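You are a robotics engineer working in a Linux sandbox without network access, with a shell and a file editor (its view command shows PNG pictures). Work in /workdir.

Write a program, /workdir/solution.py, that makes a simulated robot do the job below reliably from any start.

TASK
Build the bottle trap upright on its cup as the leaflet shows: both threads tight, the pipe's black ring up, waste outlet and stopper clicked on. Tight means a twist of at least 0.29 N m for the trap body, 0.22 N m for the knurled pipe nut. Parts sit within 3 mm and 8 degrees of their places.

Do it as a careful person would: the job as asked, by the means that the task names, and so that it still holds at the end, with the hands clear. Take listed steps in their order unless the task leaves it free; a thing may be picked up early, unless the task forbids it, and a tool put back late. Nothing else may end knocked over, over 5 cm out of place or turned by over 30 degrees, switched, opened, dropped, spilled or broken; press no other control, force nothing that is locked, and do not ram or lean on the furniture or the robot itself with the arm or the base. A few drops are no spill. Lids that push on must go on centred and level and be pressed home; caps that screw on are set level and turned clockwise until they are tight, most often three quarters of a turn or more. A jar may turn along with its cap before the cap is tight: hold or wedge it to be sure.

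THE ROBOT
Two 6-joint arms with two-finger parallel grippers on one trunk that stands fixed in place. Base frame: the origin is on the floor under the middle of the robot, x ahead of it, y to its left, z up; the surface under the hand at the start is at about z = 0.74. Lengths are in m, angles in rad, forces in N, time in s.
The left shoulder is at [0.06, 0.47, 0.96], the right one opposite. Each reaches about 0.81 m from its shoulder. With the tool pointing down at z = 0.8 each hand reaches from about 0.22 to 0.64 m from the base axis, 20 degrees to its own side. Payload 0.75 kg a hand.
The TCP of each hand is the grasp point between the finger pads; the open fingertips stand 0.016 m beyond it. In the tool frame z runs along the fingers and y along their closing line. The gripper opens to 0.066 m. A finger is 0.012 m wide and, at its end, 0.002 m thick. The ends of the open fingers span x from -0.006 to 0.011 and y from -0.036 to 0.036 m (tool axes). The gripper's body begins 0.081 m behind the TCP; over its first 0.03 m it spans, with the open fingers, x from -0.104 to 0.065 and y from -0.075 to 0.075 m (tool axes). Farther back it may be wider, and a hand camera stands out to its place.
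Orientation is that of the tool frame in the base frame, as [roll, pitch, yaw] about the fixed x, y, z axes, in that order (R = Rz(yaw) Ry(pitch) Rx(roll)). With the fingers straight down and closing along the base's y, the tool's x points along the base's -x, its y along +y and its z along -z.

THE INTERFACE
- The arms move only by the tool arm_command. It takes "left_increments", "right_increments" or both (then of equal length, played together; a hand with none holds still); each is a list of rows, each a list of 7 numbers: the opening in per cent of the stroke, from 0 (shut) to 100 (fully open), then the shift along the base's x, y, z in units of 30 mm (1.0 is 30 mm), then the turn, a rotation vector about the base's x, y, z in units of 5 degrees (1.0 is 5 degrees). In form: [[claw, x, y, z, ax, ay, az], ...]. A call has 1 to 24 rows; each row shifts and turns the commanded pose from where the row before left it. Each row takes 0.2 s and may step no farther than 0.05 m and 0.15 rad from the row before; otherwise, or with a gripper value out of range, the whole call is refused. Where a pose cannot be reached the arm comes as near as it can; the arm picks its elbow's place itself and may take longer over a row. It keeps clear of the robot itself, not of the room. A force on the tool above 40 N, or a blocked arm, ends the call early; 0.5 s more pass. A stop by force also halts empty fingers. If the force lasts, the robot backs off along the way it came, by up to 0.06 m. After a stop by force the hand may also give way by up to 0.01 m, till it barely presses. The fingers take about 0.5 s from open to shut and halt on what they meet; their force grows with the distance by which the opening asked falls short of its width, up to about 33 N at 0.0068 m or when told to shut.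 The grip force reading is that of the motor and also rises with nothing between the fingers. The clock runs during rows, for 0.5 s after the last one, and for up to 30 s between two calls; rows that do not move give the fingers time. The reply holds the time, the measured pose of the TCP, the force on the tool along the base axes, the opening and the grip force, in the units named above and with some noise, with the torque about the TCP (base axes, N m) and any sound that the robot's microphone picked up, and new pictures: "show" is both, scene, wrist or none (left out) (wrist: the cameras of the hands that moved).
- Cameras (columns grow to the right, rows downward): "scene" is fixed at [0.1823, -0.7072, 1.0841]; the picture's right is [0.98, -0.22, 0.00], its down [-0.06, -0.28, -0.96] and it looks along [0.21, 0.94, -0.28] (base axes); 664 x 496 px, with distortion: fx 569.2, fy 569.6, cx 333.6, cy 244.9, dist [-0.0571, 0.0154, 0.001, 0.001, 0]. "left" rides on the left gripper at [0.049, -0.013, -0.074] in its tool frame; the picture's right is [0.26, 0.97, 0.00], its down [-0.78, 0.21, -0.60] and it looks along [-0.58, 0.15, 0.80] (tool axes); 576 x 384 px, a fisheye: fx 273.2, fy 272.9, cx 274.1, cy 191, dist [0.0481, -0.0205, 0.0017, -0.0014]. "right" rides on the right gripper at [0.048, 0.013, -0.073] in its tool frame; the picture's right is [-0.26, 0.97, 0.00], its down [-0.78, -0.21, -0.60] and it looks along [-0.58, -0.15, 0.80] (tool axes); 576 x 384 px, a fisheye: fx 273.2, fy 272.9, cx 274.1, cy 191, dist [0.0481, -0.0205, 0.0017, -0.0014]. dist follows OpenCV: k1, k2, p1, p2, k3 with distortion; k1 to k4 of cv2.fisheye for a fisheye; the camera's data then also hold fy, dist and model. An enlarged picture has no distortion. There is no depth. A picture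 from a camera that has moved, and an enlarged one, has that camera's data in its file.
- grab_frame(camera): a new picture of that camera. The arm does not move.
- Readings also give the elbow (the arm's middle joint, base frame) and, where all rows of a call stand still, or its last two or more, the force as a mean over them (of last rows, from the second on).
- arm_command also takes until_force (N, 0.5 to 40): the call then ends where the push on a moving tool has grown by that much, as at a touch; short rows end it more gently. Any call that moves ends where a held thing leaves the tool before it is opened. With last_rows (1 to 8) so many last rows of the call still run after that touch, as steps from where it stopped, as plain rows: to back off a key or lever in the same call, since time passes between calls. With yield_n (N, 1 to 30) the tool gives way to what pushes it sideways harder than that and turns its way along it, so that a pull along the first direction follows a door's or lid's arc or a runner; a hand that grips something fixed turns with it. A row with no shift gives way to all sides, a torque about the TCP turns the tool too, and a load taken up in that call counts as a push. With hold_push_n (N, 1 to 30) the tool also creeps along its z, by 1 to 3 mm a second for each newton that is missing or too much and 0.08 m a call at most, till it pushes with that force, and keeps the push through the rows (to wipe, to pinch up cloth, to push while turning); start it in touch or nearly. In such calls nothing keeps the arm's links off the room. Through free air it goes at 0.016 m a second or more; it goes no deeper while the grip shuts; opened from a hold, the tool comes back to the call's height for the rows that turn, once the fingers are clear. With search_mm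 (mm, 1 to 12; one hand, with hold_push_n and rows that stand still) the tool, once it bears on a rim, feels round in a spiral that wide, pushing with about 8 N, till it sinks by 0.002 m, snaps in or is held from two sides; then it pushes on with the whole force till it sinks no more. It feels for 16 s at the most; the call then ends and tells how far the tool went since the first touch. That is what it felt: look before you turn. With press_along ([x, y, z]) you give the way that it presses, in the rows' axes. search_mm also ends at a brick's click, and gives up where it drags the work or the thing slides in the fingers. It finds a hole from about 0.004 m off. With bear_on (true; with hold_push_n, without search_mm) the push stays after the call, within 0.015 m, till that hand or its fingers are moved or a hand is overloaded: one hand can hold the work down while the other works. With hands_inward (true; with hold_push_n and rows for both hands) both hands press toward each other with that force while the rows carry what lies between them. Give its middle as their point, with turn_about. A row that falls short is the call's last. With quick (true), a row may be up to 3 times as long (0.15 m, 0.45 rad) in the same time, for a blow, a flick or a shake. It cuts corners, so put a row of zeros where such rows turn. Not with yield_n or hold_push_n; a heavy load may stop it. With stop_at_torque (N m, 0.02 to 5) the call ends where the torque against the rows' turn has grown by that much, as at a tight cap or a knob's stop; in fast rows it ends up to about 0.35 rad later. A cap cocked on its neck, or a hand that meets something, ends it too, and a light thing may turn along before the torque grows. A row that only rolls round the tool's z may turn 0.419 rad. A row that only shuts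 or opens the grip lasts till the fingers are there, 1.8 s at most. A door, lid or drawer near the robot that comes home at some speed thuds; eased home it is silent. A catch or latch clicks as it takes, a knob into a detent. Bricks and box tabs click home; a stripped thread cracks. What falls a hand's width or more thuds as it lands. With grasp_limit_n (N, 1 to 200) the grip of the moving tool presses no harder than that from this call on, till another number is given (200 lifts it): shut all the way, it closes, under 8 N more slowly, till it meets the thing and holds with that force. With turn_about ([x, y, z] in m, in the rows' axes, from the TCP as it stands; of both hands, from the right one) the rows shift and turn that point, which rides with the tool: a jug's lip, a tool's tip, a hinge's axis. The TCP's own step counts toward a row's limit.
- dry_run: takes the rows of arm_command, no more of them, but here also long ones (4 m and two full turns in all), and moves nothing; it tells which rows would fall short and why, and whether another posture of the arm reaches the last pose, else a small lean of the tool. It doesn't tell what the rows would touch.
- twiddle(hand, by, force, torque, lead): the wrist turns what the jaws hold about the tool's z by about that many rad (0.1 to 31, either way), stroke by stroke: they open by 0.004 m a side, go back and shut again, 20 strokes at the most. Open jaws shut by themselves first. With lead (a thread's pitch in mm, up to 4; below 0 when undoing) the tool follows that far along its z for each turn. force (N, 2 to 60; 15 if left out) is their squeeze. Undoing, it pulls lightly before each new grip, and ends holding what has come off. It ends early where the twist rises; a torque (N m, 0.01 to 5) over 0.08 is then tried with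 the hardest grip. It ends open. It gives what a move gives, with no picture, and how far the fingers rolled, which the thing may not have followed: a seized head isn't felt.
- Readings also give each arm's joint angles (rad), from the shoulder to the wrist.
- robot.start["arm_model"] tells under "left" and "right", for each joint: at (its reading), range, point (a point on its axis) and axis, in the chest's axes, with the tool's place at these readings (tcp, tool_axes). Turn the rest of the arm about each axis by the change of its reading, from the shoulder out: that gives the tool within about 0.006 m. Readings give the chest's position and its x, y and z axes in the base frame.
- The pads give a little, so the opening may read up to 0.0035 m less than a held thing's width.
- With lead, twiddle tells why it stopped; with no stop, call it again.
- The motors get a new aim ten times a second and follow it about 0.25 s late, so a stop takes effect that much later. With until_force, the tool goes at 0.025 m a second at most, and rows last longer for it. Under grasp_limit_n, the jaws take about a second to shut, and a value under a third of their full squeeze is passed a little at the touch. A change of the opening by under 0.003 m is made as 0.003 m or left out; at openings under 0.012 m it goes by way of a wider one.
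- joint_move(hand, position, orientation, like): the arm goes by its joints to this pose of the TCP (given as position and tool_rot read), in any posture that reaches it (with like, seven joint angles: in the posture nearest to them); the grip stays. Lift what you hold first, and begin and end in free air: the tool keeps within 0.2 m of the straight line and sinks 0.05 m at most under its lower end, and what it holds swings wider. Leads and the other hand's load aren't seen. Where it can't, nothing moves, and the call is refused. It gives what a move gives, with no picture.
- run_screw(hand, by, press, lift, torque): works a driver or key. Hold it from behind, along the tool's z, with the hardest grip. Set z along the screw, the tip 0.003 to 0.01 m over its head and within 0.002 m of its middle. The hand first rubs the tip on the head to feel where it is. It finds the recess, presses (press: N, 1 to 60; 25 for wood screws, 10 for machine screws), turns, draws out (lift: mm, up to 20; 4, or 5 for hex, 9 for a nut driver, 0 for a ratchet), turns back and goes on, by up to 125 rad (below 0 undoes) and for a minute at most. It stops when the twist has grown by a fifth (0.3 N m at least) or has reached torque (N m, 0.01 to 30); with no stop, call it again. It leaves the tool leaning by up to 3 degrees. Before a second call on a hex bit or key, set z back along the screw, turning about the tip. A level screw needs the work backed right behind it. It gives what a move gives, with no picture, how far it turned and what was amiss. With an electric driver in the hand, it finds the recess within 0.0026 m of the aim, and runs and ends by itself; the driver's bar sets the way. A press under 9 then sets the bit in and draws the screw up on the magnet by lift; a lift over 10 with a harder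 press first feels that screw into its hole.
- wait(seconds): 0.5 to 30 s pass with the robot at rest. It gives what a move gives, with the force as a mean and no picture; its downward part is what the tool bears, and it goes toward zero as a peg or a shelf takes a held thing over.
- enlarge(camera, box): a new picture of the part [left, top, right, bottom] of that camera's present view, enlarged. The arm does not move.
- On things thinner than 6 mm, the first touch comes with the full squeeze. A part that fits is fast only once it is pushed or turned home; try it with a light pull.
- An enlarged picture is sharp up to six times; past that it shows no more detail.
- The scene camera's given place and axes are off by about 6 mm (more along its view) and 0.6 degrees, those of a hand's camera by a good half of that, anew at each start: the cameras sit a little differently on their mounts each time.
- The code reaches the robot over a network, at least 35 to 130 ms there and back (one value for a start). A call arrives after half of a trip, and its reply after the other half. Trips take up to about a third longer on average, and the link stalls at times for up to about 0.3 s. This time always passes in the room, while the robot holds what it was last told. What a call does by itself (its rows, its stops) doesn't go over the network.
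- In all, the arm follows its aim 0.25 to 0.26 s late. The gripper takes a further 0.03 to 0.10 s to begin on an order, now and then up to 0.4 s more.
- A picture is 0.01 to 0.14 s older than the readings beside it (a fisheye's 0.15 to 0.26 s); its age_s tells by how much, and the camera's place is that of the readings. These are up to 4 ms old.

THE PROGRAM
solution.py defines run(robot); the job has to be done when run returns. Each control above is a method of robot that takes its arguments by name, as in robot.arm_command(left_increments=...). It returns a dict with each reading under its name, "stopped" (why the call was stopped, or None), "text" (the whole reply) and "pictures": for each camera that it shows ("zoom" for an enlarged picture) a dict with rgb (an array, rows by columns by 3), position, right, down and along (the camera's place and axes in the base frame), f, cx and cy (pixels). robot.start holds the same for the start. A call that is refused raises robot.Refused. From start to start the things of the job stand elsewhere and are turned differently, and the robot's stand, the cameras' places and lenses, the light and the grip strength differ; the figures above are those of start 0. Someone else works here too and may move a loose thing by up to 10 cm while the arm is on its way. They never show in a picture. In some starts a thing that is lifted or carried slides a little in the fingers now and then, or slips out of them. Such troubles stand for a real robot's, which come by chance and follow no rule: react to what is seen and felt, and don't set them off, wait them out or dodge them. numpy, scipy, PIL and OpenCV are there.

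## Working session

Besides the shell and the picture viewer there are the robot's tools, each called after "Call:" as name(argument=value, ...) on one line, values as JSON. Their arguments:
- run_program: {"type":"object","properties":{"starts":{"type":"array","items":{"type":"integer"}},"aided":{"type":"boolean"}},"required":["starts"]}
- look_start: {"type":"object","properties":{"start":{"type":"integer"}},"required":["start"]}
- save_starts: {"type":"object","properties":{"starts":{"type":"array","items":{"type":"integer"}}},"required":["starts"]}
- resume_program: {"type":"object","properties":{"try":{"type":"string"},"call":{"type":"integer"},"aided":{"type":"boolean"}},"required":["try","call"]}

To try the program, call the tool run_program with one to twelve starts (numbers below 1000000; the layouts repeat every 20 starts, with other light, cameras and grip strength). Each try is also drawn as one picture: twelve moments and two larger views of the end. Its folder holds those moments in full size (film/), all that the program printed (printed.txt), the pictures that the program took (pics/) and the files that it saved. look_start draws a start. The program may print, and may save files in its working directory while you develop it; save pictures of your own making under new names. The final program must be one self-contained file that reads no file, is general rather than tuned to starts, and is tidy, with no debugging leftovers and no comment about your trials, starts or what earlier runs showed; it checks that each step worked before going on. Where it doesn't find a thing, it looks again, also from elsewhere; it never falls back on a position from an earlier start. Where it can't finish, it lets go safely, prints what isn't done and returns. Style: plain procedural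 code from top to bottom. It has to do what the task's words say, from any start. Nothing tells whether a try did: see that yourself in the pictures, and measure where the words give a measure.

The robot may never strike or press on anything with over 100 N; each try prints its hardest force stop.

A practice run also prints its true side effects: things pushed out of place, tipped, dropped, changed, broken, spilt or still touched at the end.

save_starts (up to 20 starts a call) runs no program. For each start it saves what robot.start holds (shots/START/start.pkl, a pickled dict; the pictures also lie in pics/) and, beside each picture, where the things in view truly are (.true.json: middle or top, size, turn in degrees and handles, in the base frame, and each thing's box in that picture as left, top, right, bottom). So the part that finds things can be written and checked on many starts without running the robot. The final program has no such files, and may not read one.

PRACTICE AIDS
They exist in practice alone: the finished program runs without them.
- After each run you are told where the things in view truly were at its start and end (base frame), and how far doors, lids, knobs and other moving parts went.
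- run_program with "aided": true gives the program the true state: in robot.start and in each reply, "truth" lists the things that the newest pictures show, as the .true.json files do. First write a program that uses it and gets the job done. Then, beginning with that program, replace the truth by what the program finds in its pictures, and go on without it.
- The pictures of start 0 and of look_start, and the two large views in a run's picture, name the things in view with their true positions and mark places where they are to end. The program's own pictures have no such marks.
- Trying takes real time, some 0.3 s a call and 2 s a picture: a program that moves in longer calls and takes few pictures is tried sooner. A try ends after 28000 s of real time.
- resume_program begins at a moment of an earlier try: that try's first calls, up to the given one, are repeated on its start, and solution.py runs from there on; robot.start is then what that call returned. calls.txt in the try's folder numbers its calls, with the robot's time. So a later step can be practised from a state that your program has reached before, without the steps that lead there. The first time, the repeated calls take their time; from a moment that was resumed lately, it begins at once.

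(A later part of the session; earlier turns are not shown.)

Call:
run_program(starts=[4,6,8,11,12,14,15,16,17,18,19,25], aided=true)

```text
start 4: the program ran to its end; ended at 193 s after 147 calls; force stops 0; side effects: none; picture: runs/032_start4/film.png
truly, at the start (base frame, m): trap cup middle [0.471, 0.198, 0.77], turned -105.0 degrees; cup seal middle [0.328, 0.361, 0.755], turned -90.0 degrees; inlet pipe middle [0.491, -0.02, 0.795], turned -91.0 degrees; pipe washer middle [0.378, 0.441, 0.756], turned -90.0 degrees; hair sieve middle [0.406, -0.018, 0.762], turned -91.0 degrees; trap body middle [0.488, 0.412, 0.783], turned -90.0 degrees; knurled pipe nut middle [0.321, -0.016, 0.755], turned -91.0 degrees; waste outlet middle [0.444, -0.104, 0.765], turned -91.0 degrees; mushroom stopper middle [0.349, -0.102, 0.755], turned -91.0 degrees; brown waste tray middle [0.4, -0.058, 0.745], turned -91.0 degrees
truly, at the end (base frame, m): trap cup middle [0.32, 0.132, 0.77], turned -124.0 degrees; cup seal middle [0.328, 0.36, 0.755], turned -80.0 degrees; inlet pipe middle [0.491, -0.02, 0.795], turned -91.0 degrees; pipe washer middle [0.378, 0.441, 0.756], turned -90.0 degrees; hair sieve middle [0.406, -0.018, 0.762], turned -91.0 degrees; trap body middle [0.488, 0.412, 0.783], turned -90.0 degrees; knurled pipe nut middle [0.321, -0.016, 0.755], turned -91.0 degrees; waste outlet middle [0.444, -0.104, 0.765], turned -91.0 degrees; mushroom stopper middle [0.349, -0.102, 0.755], turned -91.0 degrees; brown trap tray middle [0.413, 0.401, 0.746], turned -90.0 degrees; brown waste tray middle [0.4, -0.058, 0.745], turned -91.0 degrees
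Stopped because the seal is not seen over the trap. Not done: put on the seal, put on the body, screw the body tight, bring the trap into reach, put in the pipe, put on the washer, put on the nut, screw the nut tight, put on the outlet, click the outlet home, put in the sieve, put on the stopper, click the stopper home.
real 372

start 6: the program ran to its end; ended at 873 s after 481 calls; force stops 0; side effects: none; picture: runs/032_start6/film.png
truly, at the start (base frame, m): trap cup middle [0.371, 0.116, 0.77], turned -103.0 degrees; cup seal middle [0.292, 0.266, 0.755], turned -91.0 degrees; inlet pipe middle [0.448, -0.119, 0.795], turned -85.0 degrees; pipe washer middle [0.344, 0.345, 0.756], turned -91.0 degrees; hair sieve middle [0.363, -0.126, 0.762], turned -85.0 degrees; trap body middle [0.453, 0.314, 0.783], turned -91.0 degrees; knurled pipe nut middle [0.279, -0.134, 0.755], turned -85.0 degrees; waste outlet middle [0.41, -0.208, 0.765], turned -85.0 degrees; mushroom stopper middle [0.316, -0.216, 0.755], turned -85.0 degrees; brown waste tray middle [0.362, -0.167, 0.745], turned -85.0 degrees; brown trap tray middle [0.378, 0.305, 0.746], turned -91.0 degrees; bottle trap leaflet middle [0.676, 0.147, 0.873], turned -84.0 degrees
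truly, at the end (base frame, m): trap cup middle [0.334, 0.085, 0.77], turned 98.0 degrees; cup seal middle [0.334, 0.085, 0.788], turned 100.0 degrees; inlet pipe middle [0.335, 0.084, 0.859], turned -63.0 degrees; pipe washer middle [0.335, 0.085, 0.869], turned -131.0 degrees; hair sieve middle [0.363, -0.126, 0.762], turned -85.0 degrees; trap body middle [0.337, 0.099, 0.828], turned 81.0 degrees; knurled pipe nut middle [0.334, 0.085, 0.866], turned -84.0 degrees; waste outlet middle [0.48, -0.133, 0.769], turned 2.0 degrees; mushroom stopper middle [0.316, -0.216, 0.755], turned -85.0 degrees; brown trap tray middle [0.378, 0.305, 0.746], turned -91.0 degrees; brown waste tray middle [0.362, -0.167, 0.745], turned -85.0 degrees; bottle trap leaflet middle [0.676, 0.147, 0.873], turned -84.0 degrees
Stopped because the outlet is not to be found. Not done: put on the outlet, click the outlet home, put in the sieve, put on the stopper, click the stopper home.
real 1472

start 8: the program ran to its end; ended at 93 s after 67 calls; force stops 0; side effects: none; picture: runs/032_start8/film.png
truly, at the start (base frame, m): trap cup middle [0.449, 0.159, 0.77], turned -89.0 degrees; cup seal middle [0.311, 0.366, 0.755], turned -95.0 degrees; inlet pipe middle [0.508, 0.012, 0.795], turned -77.0 degrees; pipe washer middle [0.367, 0.441, 0.756], turned -95.0 degrees; hair sieve middle [0.425, -0.007, 0.762], turned -77.0 degrees; trap body middle [0.474, 0.403, 0.783], turned -95.0 degrees; knurled pipe nut middle [0.342, -0.025, 0.755], turned -77.0 degrees; waste outlet middle [0.483, -0.081, 0.765], turned -77.0 degrees; mushroom stopper middle [0.39, -0.102, 0.755], turned -77.0 degrees; brown waste tray middle [0.429, -0.047, 0.745], turned -77.0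 degrees; brown trap tray middle [0.399, 0.399, 0.746], turned -95.0 degrees; bottle trap leaflet middle [0.731, 0.2, 0.873], turned -85.0 degrees
truly, at the end (base frame, m): trap cup middle [0.449, 0.159, 0.77], turned -89.0 degrees; cup seal middle [0.311, 0.366, 0.755], turned -95.0 degrees; inlet pipe middle [0.508, 0.012, 0.795], turned -77.0 degrees; pipe washer middle [0.367, 0.441, 0.756], turned -95.0 degrees; hair sieve middle [0.425, -0.007, 0.762], turned -77.0 degrees; trap body middle [0.474, 0.403, 0.783], turned -95.0 degrees; knurled pipe nut middle [0.342, -0.026, 0.755], turned -77.0 degrees; waste outlet middle [0.483, -0.081, 0.765], turned -77.0 degrees; mushroom stopper middle [0.39, -0.102, 0.755], turned -77.0 degrees; brown trap tray middle [0.399, 0.399, 0.746], turned -95.0 degrees; brown waste tray middle [0.429, -0.047, 0.745], turned -77.0 degrees
Stopped because the right arm cannot reach its goal. Not done: find the parts, stand the cup between the arms, put on the seal, put on the body, screw the body tight, bring the trap into reach, put in the pipe, put on the washer, put on the nut, screw the nut tight, put on the outlet, click the outlet home, put in the sieve, put on the stopper, click the stopper home.
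real 199

start 11: the program ran to its end; ended at 262 s after 182 calls; force stops 1, the hardest at 47 N; side effects: bt body is still touched; picture: runs/032_start11/film.png
truly, at the start (base frame, m): trap cup middle [0.405, 0.213, 0.77], turned -73.0 degrees; cup seal middle [0.304, 0.437, 0.755], turned -97.0 degrees; inlet pipe middle [0.463, 0.02, 0.795], turned -111.0 degrees; pipe washer middle [0.362, 0.511, 0.756], turned -97.0 degrees; hair sieve middle [0.383, 0.049, 0.762], turned -111.0 degrees; trap body middle [0.468, 0.469, 0.783], turned -97.0 degrees; knurled pipe nut middle [0.304, 0.079, 0.755], turned -111.0 degrees; waste outlet middle [0.391, -0.044, 0.765], turned -111.0 degrees; mushroom stopper middle [0.302, -0.011, 0.755], turned -111.0 degrees; brown trap tray middle [0.393, 0.467, 0.746], turned -97.0 degrees; bottle trap leaflet middle [0.685, 0.179, 0.873], turned -82.0 degrees; brown waste tray middle [0.364, 0.014, 0.745], turned -111.0 degrees
truly, at the end (base frame, m): trap cup middle [0.491, 0.405, 0.771], turned -43.0 degrees; cup seal middle [0.492, 0.405, 0.789], turned -98.0 degrees; inlet pipe middle [0.463, 0.02, 0.795], turned -111.0 degrees; pipe washer middle [0.368, 0.549, 0.756], turned -82.0 degrees; hair sieve middle [0.383, 0.049, 0.762], turned -111.0 degrees; trap body middle [0.492, 0.392, 0.835], turned -96.0 degrees; knurled pipe nut middle [0.304, 0.079, 0.755], turned -111.0 degrees; waste outlet middle [0.391, -0.044, 0.765], turned -111.0 degrees; mushroom stopper middle [0.302, -0.011, 0.755], turned -111.0 degrees; brown trap tray middle [0.408, 0.515, 0.746], turned -82.0 degrees; bottle trap leaflet middle [0.685, 0.179, 0.873], turned -82.0 degrees; brown waste tray middle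 [0.364, 0.014, 0.745], turned -111.0 degrees
Stopped because the cup is not to be found. Not done: put on the body, screw the body tight, bring the trap into reach, put in the pipe, put on the washer, put on the nut, screw the nut tight, put on the outlet, click the outlet home, put in the sieve, put on the stopper, click the stopper home.
Not clear: the left arm was stopped: stopped in row 8 (left hand): the force on the tool passed its limit at 47 N (the readings are from after the stop); the commanded pose is now the measured one.
real 560

start 12: the program ran to its end; ended at 946 s after 527 calls; force stops 0; side effects: none; picture: runs/032_start12/film.png
truly, at the start (base frame, m): trap cup middle [0.43, 0.139, 0.77], turned -83.0 degrees; cup seal middle [0.315, 0.337, 0.755], turned -99.0 degrees; inlet pipe middle [0.5, -0.074, 0.795], turned -99.0 degrees; pipe washer middle [0.377, 0.408, 0.756], turned -99.0 degrees; hair sieve middle [0.416, -0.062, 0.762], turned -99.0 degrees; trap body middle [0.481, 0.362, 0.783], turned -99.0 degrees; knurled pipe nut middle [0.332, -0.049, 0.755], turned -99.0 degrees; waste outlet middle [0.443, -0.152, 0.765], turned -99.0 degrees; mushroom stopper middle [0.349, -0.137, 0.755], turned -99.0 degrees; brown waste tray middle [0.405, -0.1, 0.745], turned -99.0 degrees; brown trap tray middle [0.405, 0.364, 0.746], turned -99.0 degrees; bottle trap leaflet middle [0.684, 0.175, 0.873], turned -89.0 degrees
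truly, at the end (base frame, m): trap cup middle [0.32, 0.09, 0.77], turned 132.0 degrees; cup seal middle [0.32, 0.089, 0.787], turned 102.0 degrees; inlet pipe middle [0.32, 0.09, 0.859], turned -88.0 degrees; pipe washer middle [0.32, 0.089, 0.869], turned -148.0 degrees; hair sieve middle [0.32, 0.09, 0.929], turned -84.0 degrees; trap body middle [0.322, 0.104, 0.828], turned 84.0 degrees; knurled pipe nut middle [0.32, 0.09, 0.866], turned -92.0 degrees; waste outlet middle [0.32, 0.09, 0.915], turned -78.0 degrees; mushroom stopper middle [0.32, 0.09, 0.948], turned -80.0 degrees; brown trap tray middle [0.405, 0.364, 0.746], turned -99.0 degrees; brown waste tray middle [0.405, -0.1, 0.745], turned -99.0 degrees; bottle trap leaflet middle [0.684, 0.175, 0.873], turned -89.0 degrees
The bottle trap is built.
real 1576

start 14: the program ran to its end; ended at 1026 s after 555 calls; force stops 0; side effects: none; picture: runs/032_start14/film.png
truly, at the start (base frame, m): trap cup middle [0.417, 0.163, 0.77], turned -66.0 degrees; cup seal middle [0.294, 0.388, 0.755], turned -100.0 degrees; inlet pipe middle [0.448, -0.011, 0.795], turned -90.0 degrees; pipe washer middle [0.357, 0.458, 0.756], turned -100.0 degrees; hair sieve middle [0.363, -0.011, 0.762], turned -90.0 degrees; trap body middle [0.46, 0.41, 0.783], turned -100.0 degrees; knurled pipe nut middle [0.278, -0.012, 0.755], turned -90.0 degrees; waste outlet middle [0.403, -0.096, 0.765], turned -90.0 degrees; mushroom stopper middle [0.308, -0.097, 0.755], turned -90.0 degrees; brown waste tray middle [0.358, -0.051, 0.745], turned -90.0 degrees; brown trap tray middle [0.384, 0.413, 0.746], turned -100.0 degrees; bottle trap leaflet middle [0.674, 0.2, 0.873], turned -88.0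 degrees
truly, at the end (base frame, m): trap cup middle [0.316, 0.095, 0.77], turned 151.0 degrees; cup seal middle [0.316, 0.096, 0.787], turned 105.0 degrees; inlet pipe middle [0.316, 0.095, 0.859], turned -67.0 degrees; pipe washer middle [0.316, 0.095, 0.869], turned -147.0 degrees; hair sieve middle [0.315, 0.096, 0.929], turned -78.0 degrees; trap body middle [0.318, 0.11, 0.828], turned 84.0 degrees; knurled pipe nut middle [0.316, 0.095, 0.866], turned -71.0 degrees; waste outlet middle [0.316, 0.095, 0.915], turned -71.0 degrees; mushroom stopper middle [0.315, 0.096, 0.948], turned -80.0 degrees; brown trap tray middle [0.384, 0.413, 0.746], turned -100.0 degrees; brown waste tray middle [0.358, -0.051, 0.745], turned -90.0 degrees; bottle trap leaflet middle [0.674, 0.2, 0.873], turned -88.0 degrees
The bottle trap is built.
real 1653

start 15: the program ran to its end; ended at 942 s after 541 calls; force stops 0; side effects: none; picture: runs/032_start15/film.png
truly, at the start (base frame, m): trap cup middle [0.377, 0.116, 0.77], turned -60.0 degrees; cup seal middle [0.298, 0.311, 0.755], turned -92.0 degrees; inlet pipe middle [0.466, -0.065, 0.795], turned -97.0 degrees; pipe washer middle [0.351, 0.389, 0.756], turned -92.0 degrees; hair sieve middle [0.382, -0.054, 0.762], turned -97.0 degrees; trap body middle [0.46, 0.355, 0.783], turned -92.0 degrees; knurled pipe nut middle [0.297, -0.043, 0.755], turned -97.0 degrees; waste outlet middle [0.411, -0.143, 0.765], turned -97.0 degrees; mushroom stopper middle [0.316, -0.132, 0.755], turned -97.0 degrees; brown trap tray middle [0.385, 0.348, 0.746], turned -92.0 degrees; brown waste tray middle [0.372, -0.093, 0.745], turned -97.0 degrees; bottle trap leaflet middle [0.696, 0.169,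 0.873], turned -91.0 degrees
truly, at the end (base frame, m): trap cup middle [0.318, 0.073, 0.77], turned 150.0 degrees; cup seal middle [0.318, 0.073, 0.787], turned 102.0 degrees; inlet pipe middle [0.318, 0.073, 0.859], turned -68.0 degrees; pipe washer middle [0.318, 0.074, 0.869], turned -131.0 degrees; hair sieve middle [0.317, 0.074, 0.929], turned -86.0 degrees; trap body middle [0.32, 0.088, 0.828], turned 82.0 degrees; knurled pipe nut middle [0.318, 0.073, 0.866], turned -93.0 degrees; waste outlet middle [0.318, 0.073, 0.915], turned -75.0 degrees; mushroom stopper middle [0.317, 0.074, 0.948], turned -85.0 degrees; brown trap tray middle [0.385, 0.348, 0.746], turned -92.0 degrees; brown waste tray middle [0.372, -0.093, 0.745], turned -97.0 degrees
The bottle trap is built.
real 1554

start 16: the program ran to its end; ended at 189 s after 148 calls; force stops 0; side effects: none; picture: runs/032_start16/film.png
truly, at the start (base frame, m): trap cup middle [0.416, 0.066, 0.77], turned -73.0 degrees; cup seal middle [0.275, 0.262, 0.755], turned -89.0 degrees; inlet pipe middle [0.45, -0.092, 0.795], turned -81.0 degrees; pipe washer middle [0.324, 0.343, 0.756], turned -89.0 degrees; hair sieve middle [0.366, -0.105, 0.762], turned -81.0 degrees; trap body middle [0.434, 0.314, 0.783], turned -89.0 degrees; knurled pipe nut middle [0.282, -0.118, 0.755], turned -81.0 degrees; waste outlet middle [0.418, -0.183, 0.765], turned -81.0 degrees; mushroom stopper middle [0.325, -0.198, 0.755], turned -81.0 degrees; brown waste tray middle [0.367, -0.145, 0.745], turned -81.0 degrees; brown trap tray middle [0.359, 0.303, 0.746], turned -89.0 degrees; bottle trap leaflet middle [0.676, 0.086, 0.873], turned -103.0 degrees
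truly, at the end (base frame, m): trap cup middle [0.316, 0.073, 0.77], turned -81.0 degrees; cup seal middle [0.275, 0.261, 0.755], turned -90.0 degrees; inlet pipe middle [0.45, -0.092, 0.795], turned -81.0 degrees; pipe washer middle [0.324, 0.342, 0.756], turned -89.0 degrees; hair sieve middle [0.366, -0.105, 0.762], turned -81.0 degrees; trap body middle [0.434, 0.314, 0.783], turned -89.0 degrees; knurled pipe nut middle [0.282, -0.118, 0.755], turned -81.0 degrees; waste outlet middle [0.418, -0.183, 0.765], turned -81.0 degrees; mushroom stopper middle [0.325, -0.198, 0.755], turned -81.0 degrees; brown trap tray middle [0.36, 0.303, 0.746], turned -89.0 degrees; brown waste tray middle [0.367, -0.145, 0.745], turned -81.0 degrees
Stopped because the seal is not seen over the trap. Not done: put on the seal, put on the body, screw the body tight, bring the trap into reach, put in the pipe, put on the washer, put on the nut, screw the nut tight, put on the outlet, click the outlet home, put in the sieve, put on the stopper, click the stopper home.
real 369

start 17: the program ran to its end; ended at 1019 s after 580 calls; force stops 0; side effects: none; picture: runs/032_start17/film.png
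truly, at the start (base frame, m): trap cup middle [0.443, 0.186, 0.77], turned -80.0 degrees; cup seal middle [0.314, 0.359, 0.755], turned -86.0 degrees; inlet pipe middle [0.499, 0.008, 0.795], turned -88.0 degrees; pipe washer middle [0.359, 0.442, 0.756], turned -86.0 degrees; hair sieve middle [0.414, 0.005, 0.762], turned -88.0 degrees; trap body middle [0.47, 0.42, 0.783], turned -86.0 degrees; knurled pipe nut middle [0.329, 0.002, 0.755], turned -88.0 degrees; waste outlet middle [0.457, -0.079, 0.765], turned -88.0 degrees; mushroom stopper middle [0.362, -0.082, 0.755], turned -88.0 degrees; brown waste tray middle [0.411, -0.035, 0.745], turned -88.0 degrees; brown trap tray middle [0.396, 0.404, 0.746], turned -86.0 degrees
truly, at the end (base frame, m): trap cup middle [0.318, 0.092, 0.77], turned 126.0 degrees; cup seal middle [0.318, 0.093, 0.788], turned 101.0 degrees; inlet pipe middle [0.319, 0.092, 0.859], turned -33.0 degrees; pipe washer middle [0.319, 0.092, 0.869], turned -84.0 degrees; hair sieve middle [0.319, 0.092, 0.929], turned -74.0 degrees; trap body middle [0.32, 0.106, 0.828], turned 81.0 degrees; knurled pipe nut middle [0.318, 0.092, 0.866], turned -39.0 degrees; waste outlet middle [0.319, 0.092, 0.915], turned -67.0 degrees; mushroom stopper middle [0.319, 0.092, 0.948], turned -72.0 degrees; brown trap tray middle [0.396, 0.404, 0.746], turned -86.0 degrees; brown waste tray middle [0.411, -0.035, 0.745], turned -88.0 degrees
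The bottle trap is built.
real 1648

start 18: the program ran to its end; ended at 174 s after 131 calls; force stops 0; side effects: none; picture: runs/032_start18/film.png
truly, at the start (base frame, m): trap cup middle [0.423, 0.117, 0.77], turned -77.0 degrees; cup seal middle [0.296, 0.343, 0.755], turned -99.0 degrees; inlet pipe middle [0.447, -0.067, 0.795], turned -99.0 degrees; pipe washer middle [0.358, 0.413, 0.756], turned -99.0 degrees; hair sieve middle [0.363, -0.054, 0.762], turned -99.0 degrees; trap body middle [0.462, 0.367, 0.783], turned -99.0 degrees; knurled pipe nut middle [0.279, -0.041, 0.755], turned -99.0 degrees; waste outlet middle [0.39, -0.144, 0.765], turned -99.0 degrees; mushroom stopper middle [0.296, -0.129, 0.755], turned -99.0 degrees; brown waste tray middle [0.352, -0.093, 0.745], turned -99.0 degrees; brown trap tray middle [0.386, 0.368, 0.746], turned -99.0 degrees; bottle trap leaflet middle [0.688, 0.164, 0.873], turned -82.0 degrees
truly, at the end (base frame, m): trap cup middle [0.381, 0.085, 0.77], turned -83.0 degrees; cup seal middle [0.296, 0.342, 0.755], turned -89.0 degrees; inlet pipe middle [0.447, -0.067, 0.795], turned -99.0 degrees; pipe washer middle [0.358, 0.413, 0.756], turned -99.0 degrees; hair sieve middle [0.363, -0.054, 0.762], turned -99.0 degrees; trap body middle [0.462, 0.367, 0.783], turned -99.0 degrees; knurled pipe nut middle [0.279, -0.041, 0.755], turned -99.0 degrees; waste outlet middle [0.39, -0.144, 0.765], turned -99.0 degrees; mushroom stopper middle [0.296, -0.129, 0.755], turned -99.0 degrees; brown trap tray middle [0.386, 0.368, 0.746], turned -99.0 degrees; brown waste tray middle [0.352, -0.093, 0.745], turned -99.0 degrees; bottle trap leaflet middle [0.688, 0.164, 0.873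], turned -82.0 degrees
Stopped because the seal is not seen over the trap. Not done: put on the seal, put on the body, screw the body tight, bring the trap into reach, put in the pipe, put on the washer, put on the nut, screw the nut tight, put on the outlet, click the outlet home, put in the sieve, put on the stopper, click the stopper home.
real 348

start 19: the program ran to its end; ended at 179 s after 131 calls; force stops 0; side effects: none; picture: runs/032_start19/film.png
truly, at the start (base frame, m): trap cup middle [0.421, 0.113, 0.77], turned -74.0 degrees; cup seal middle [0.333, 0.288, 0.755], turned -99.0 degrees; inlet pipe middle [0.487, -0.127, 0.795], turned -92.0 degrees; pipe washer middle [0.395, 0.359, 0.756], turned -99.0 degrees; hair sieve middle [0.402, -0.123, 0.762], turned -92.0 degrees; trap body middle [0.499, 0.311, 0.783], turned -99.0 degrees; knurled pipe nut middle [0.317, -0.12, 0.755], turned -92.0 degrees; waste outlet middle [0.439, -0.21, 0.765], turned -92.0 degrees; mushroom stopper middle [0.344, -0.206, 0.755], turned -92.0 degrees; brown waste tray middle [0.396, -0.163, 0.745], turned -92.0 degrees; brown trap tray middle [0.423, 0.313, 0.746], turned -99.0 degrees
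truly, at the end (base frame, m): trap cup middle [0.323, 0.073, 0.77], turned -86.0 degrees; cup seal middle [0.333, 0.287, 0.755], turned -99.0 degrees; inlet pipe middle [0.487, -0.127, 0.795], turned -92.0 degrees; pipe washer middle [0.395, 0.359, 0.756], turned -99.0 degrees; hair sieve middle [0.402, -0.123, 0.762], turned -92.0 degrees; trap body middle [0.499, 0.311, 0.783], turned -99.0 degrees; knurled pipe nut middle [0.317, -0.12, 0.755], turned -92.0 degrees; waste outlet middle [0.439, -0.21, 0.765], turned -92.0 degrees; mushroom stopper middle [0.344, -0.206, 0.755], turned -92.0 degrees; brown waste tray middle [0.396, -0.163, 0.745], turned -92.0 degrees; brown trap tray middle [0.423, 0.313, 0.746], turned -99.0 degrees
Stopped because the seal is not seen over the trap. Not done: put on the seal, put on the body, screw the body tight, bring the trap into reach, put in the pipe, put on the washer, put on the nut, screw the nut tight, put on the outlet, click the outlet home, put in the sieve, put on the stopper, click the stopper home.
real 352

start 25: the program ran to its end; ended at 941 s after 543 calls; force stops 0; side effects: none; picture: runs/032_start25/film.png
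truly, at the start (base frame, m): trap cup middle [0.413, 0.019, 0.77], turned -123.0 degrees; cup seal middle [0.282, 0.209, 0.755], turned -88.0 degrees; inlet pipe middle [0.456, -0.145, 0.795], turned -87.0 degrees; pipe washer middle [0.329, 0.291, 0.756], turned -88.0 degrees; hair sieve middle [0.371, -0.148, 0.762], turned -87.0 degrees; trap body middle [0.44, 0.265, 0.783], turned -88.0 degrees; knurled pipe nut middle [0.287, -0.152, 0.755], turned -87.0 degrees; waste outlet middle [0.415, -0.232, 0.765], turned -87.0 degrees; mushroom stopper middle [0.32, -0.236, 0.755], turned -87.0 degrees; brown waste tray middle [0.368, -0.189, 0.745], turned -87.0 degrees; brown trap tray middle [0.365, 0.252, 0.746], turned -88.0 degrees; bottle trap leaflet middle [0.648, -0.014, 0.873], turned -92.0 degrees
truly, at the end (base frame, m): trap cup middle [0.311, 0.081, 0.77], turned 76.0 degrees; cup seal middle [0.311, 0.082, 0.788], turned 108.0 degrees; inlet pipe middle [0.31, 0.081, 0.859], turned -60.0 degrees; pipe washer middle [0.31, 0.081, 0.869], turned -115.0 degrees; hair sieve middle [0.31, 0.082, 0.929], turned -67.0 degrees; trap body middle [0.312, 0.096, 0.828], turned 84.0 degrees; knurled pipe nut middle [0.311, 0.081, 0.866], turned -84.0 degrees; waste outlet middle [0.31, 0.081, 0.915], turned -54.0 degrees; mushroom stopper middle [0.31, 0.082, 0.948], turned -63.0 degrees; brown waste tray middle [0.368, -0.189, 0.745], turned -87.0 degrees; brown trap tray middle [0.365, 0.252, 0.746], turned -88.0 degrees; bottle trap leaflet middle [0.648, -0.014, 0.873], turned -92.0 degrees
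The bottle trap is built.
real 1519
```

```bash
cd /workdir; ls; ls dev; wc -l dev/p*.py dev/dbg.py
```

```text
__pycache__
dev
pics
runs
shots
solution.py
start0
view
a1.py
a10.py
a11.py
a2.py
a3.py
a4.py
a5.py
a6.py
a7.py
a8.py
a9.py
b1.py
b2.py
b3.py
b4.py
b5.py
b6.py
b7.py
c1.py
c2.py
d0.py
d1.py
d2.py
d3.py
d4.py
dbg.py
drift.py
ds.py
e1.py
e10.py
e11.py
e12.py
e13.py
e14.py
e15.py
e16.py
e17.py
e18.py
e19.py
e2.py
e20.py
e21.py
e22.py
e23.py
e3.py
e4.py
e5.py
e6.py
e7.py
e8.py
e9.py
ed.py
explib.py
fit0.py
fits004.pkl
fits005.pkl
kin.py
last.sh
lib.py
m1.py
metric.pkl
mk.sh
mot.py
old
p1_geo.py
p2_shapes.py
p3_vis.py
p4_mot.py
p5_see.py
p6_job.py
param_shapes.py
refit.py
s1.py
shapes.py
sheet.py
showfits.py
sim.py
summ.py
sym.pkl
v030
vis.py
vis_old.py
x1.py
x10.py
x11.py
x2.py
x3.py
x4.py
x5.py
x6.py
x7.py
x8.py
x9.py
yaws.py
   27 dev/p1_geo.py
   77 dev/p2_shapes.py
  314 dev/p3_vis.py
  293 dev/p4_mot.py
  182 dev/p5_see.py
  542 dev/p6_job.py
   15 dev/param_shapes.py
   78 dev/dbg.py
 1528 total
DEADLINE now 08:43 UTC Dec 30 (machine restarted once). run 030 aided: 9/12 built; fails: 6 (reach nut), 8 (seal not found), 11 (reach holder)
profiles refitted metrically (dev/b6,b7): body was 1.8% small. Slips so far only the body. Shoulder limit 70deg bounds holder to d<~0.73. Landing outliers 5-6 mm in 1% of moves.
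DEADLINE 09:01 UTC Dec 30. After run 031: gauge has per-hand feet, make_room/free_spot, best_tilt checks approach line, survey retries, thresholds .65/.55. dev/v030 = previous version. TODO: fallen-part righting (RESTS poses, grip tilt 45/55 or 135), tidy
```

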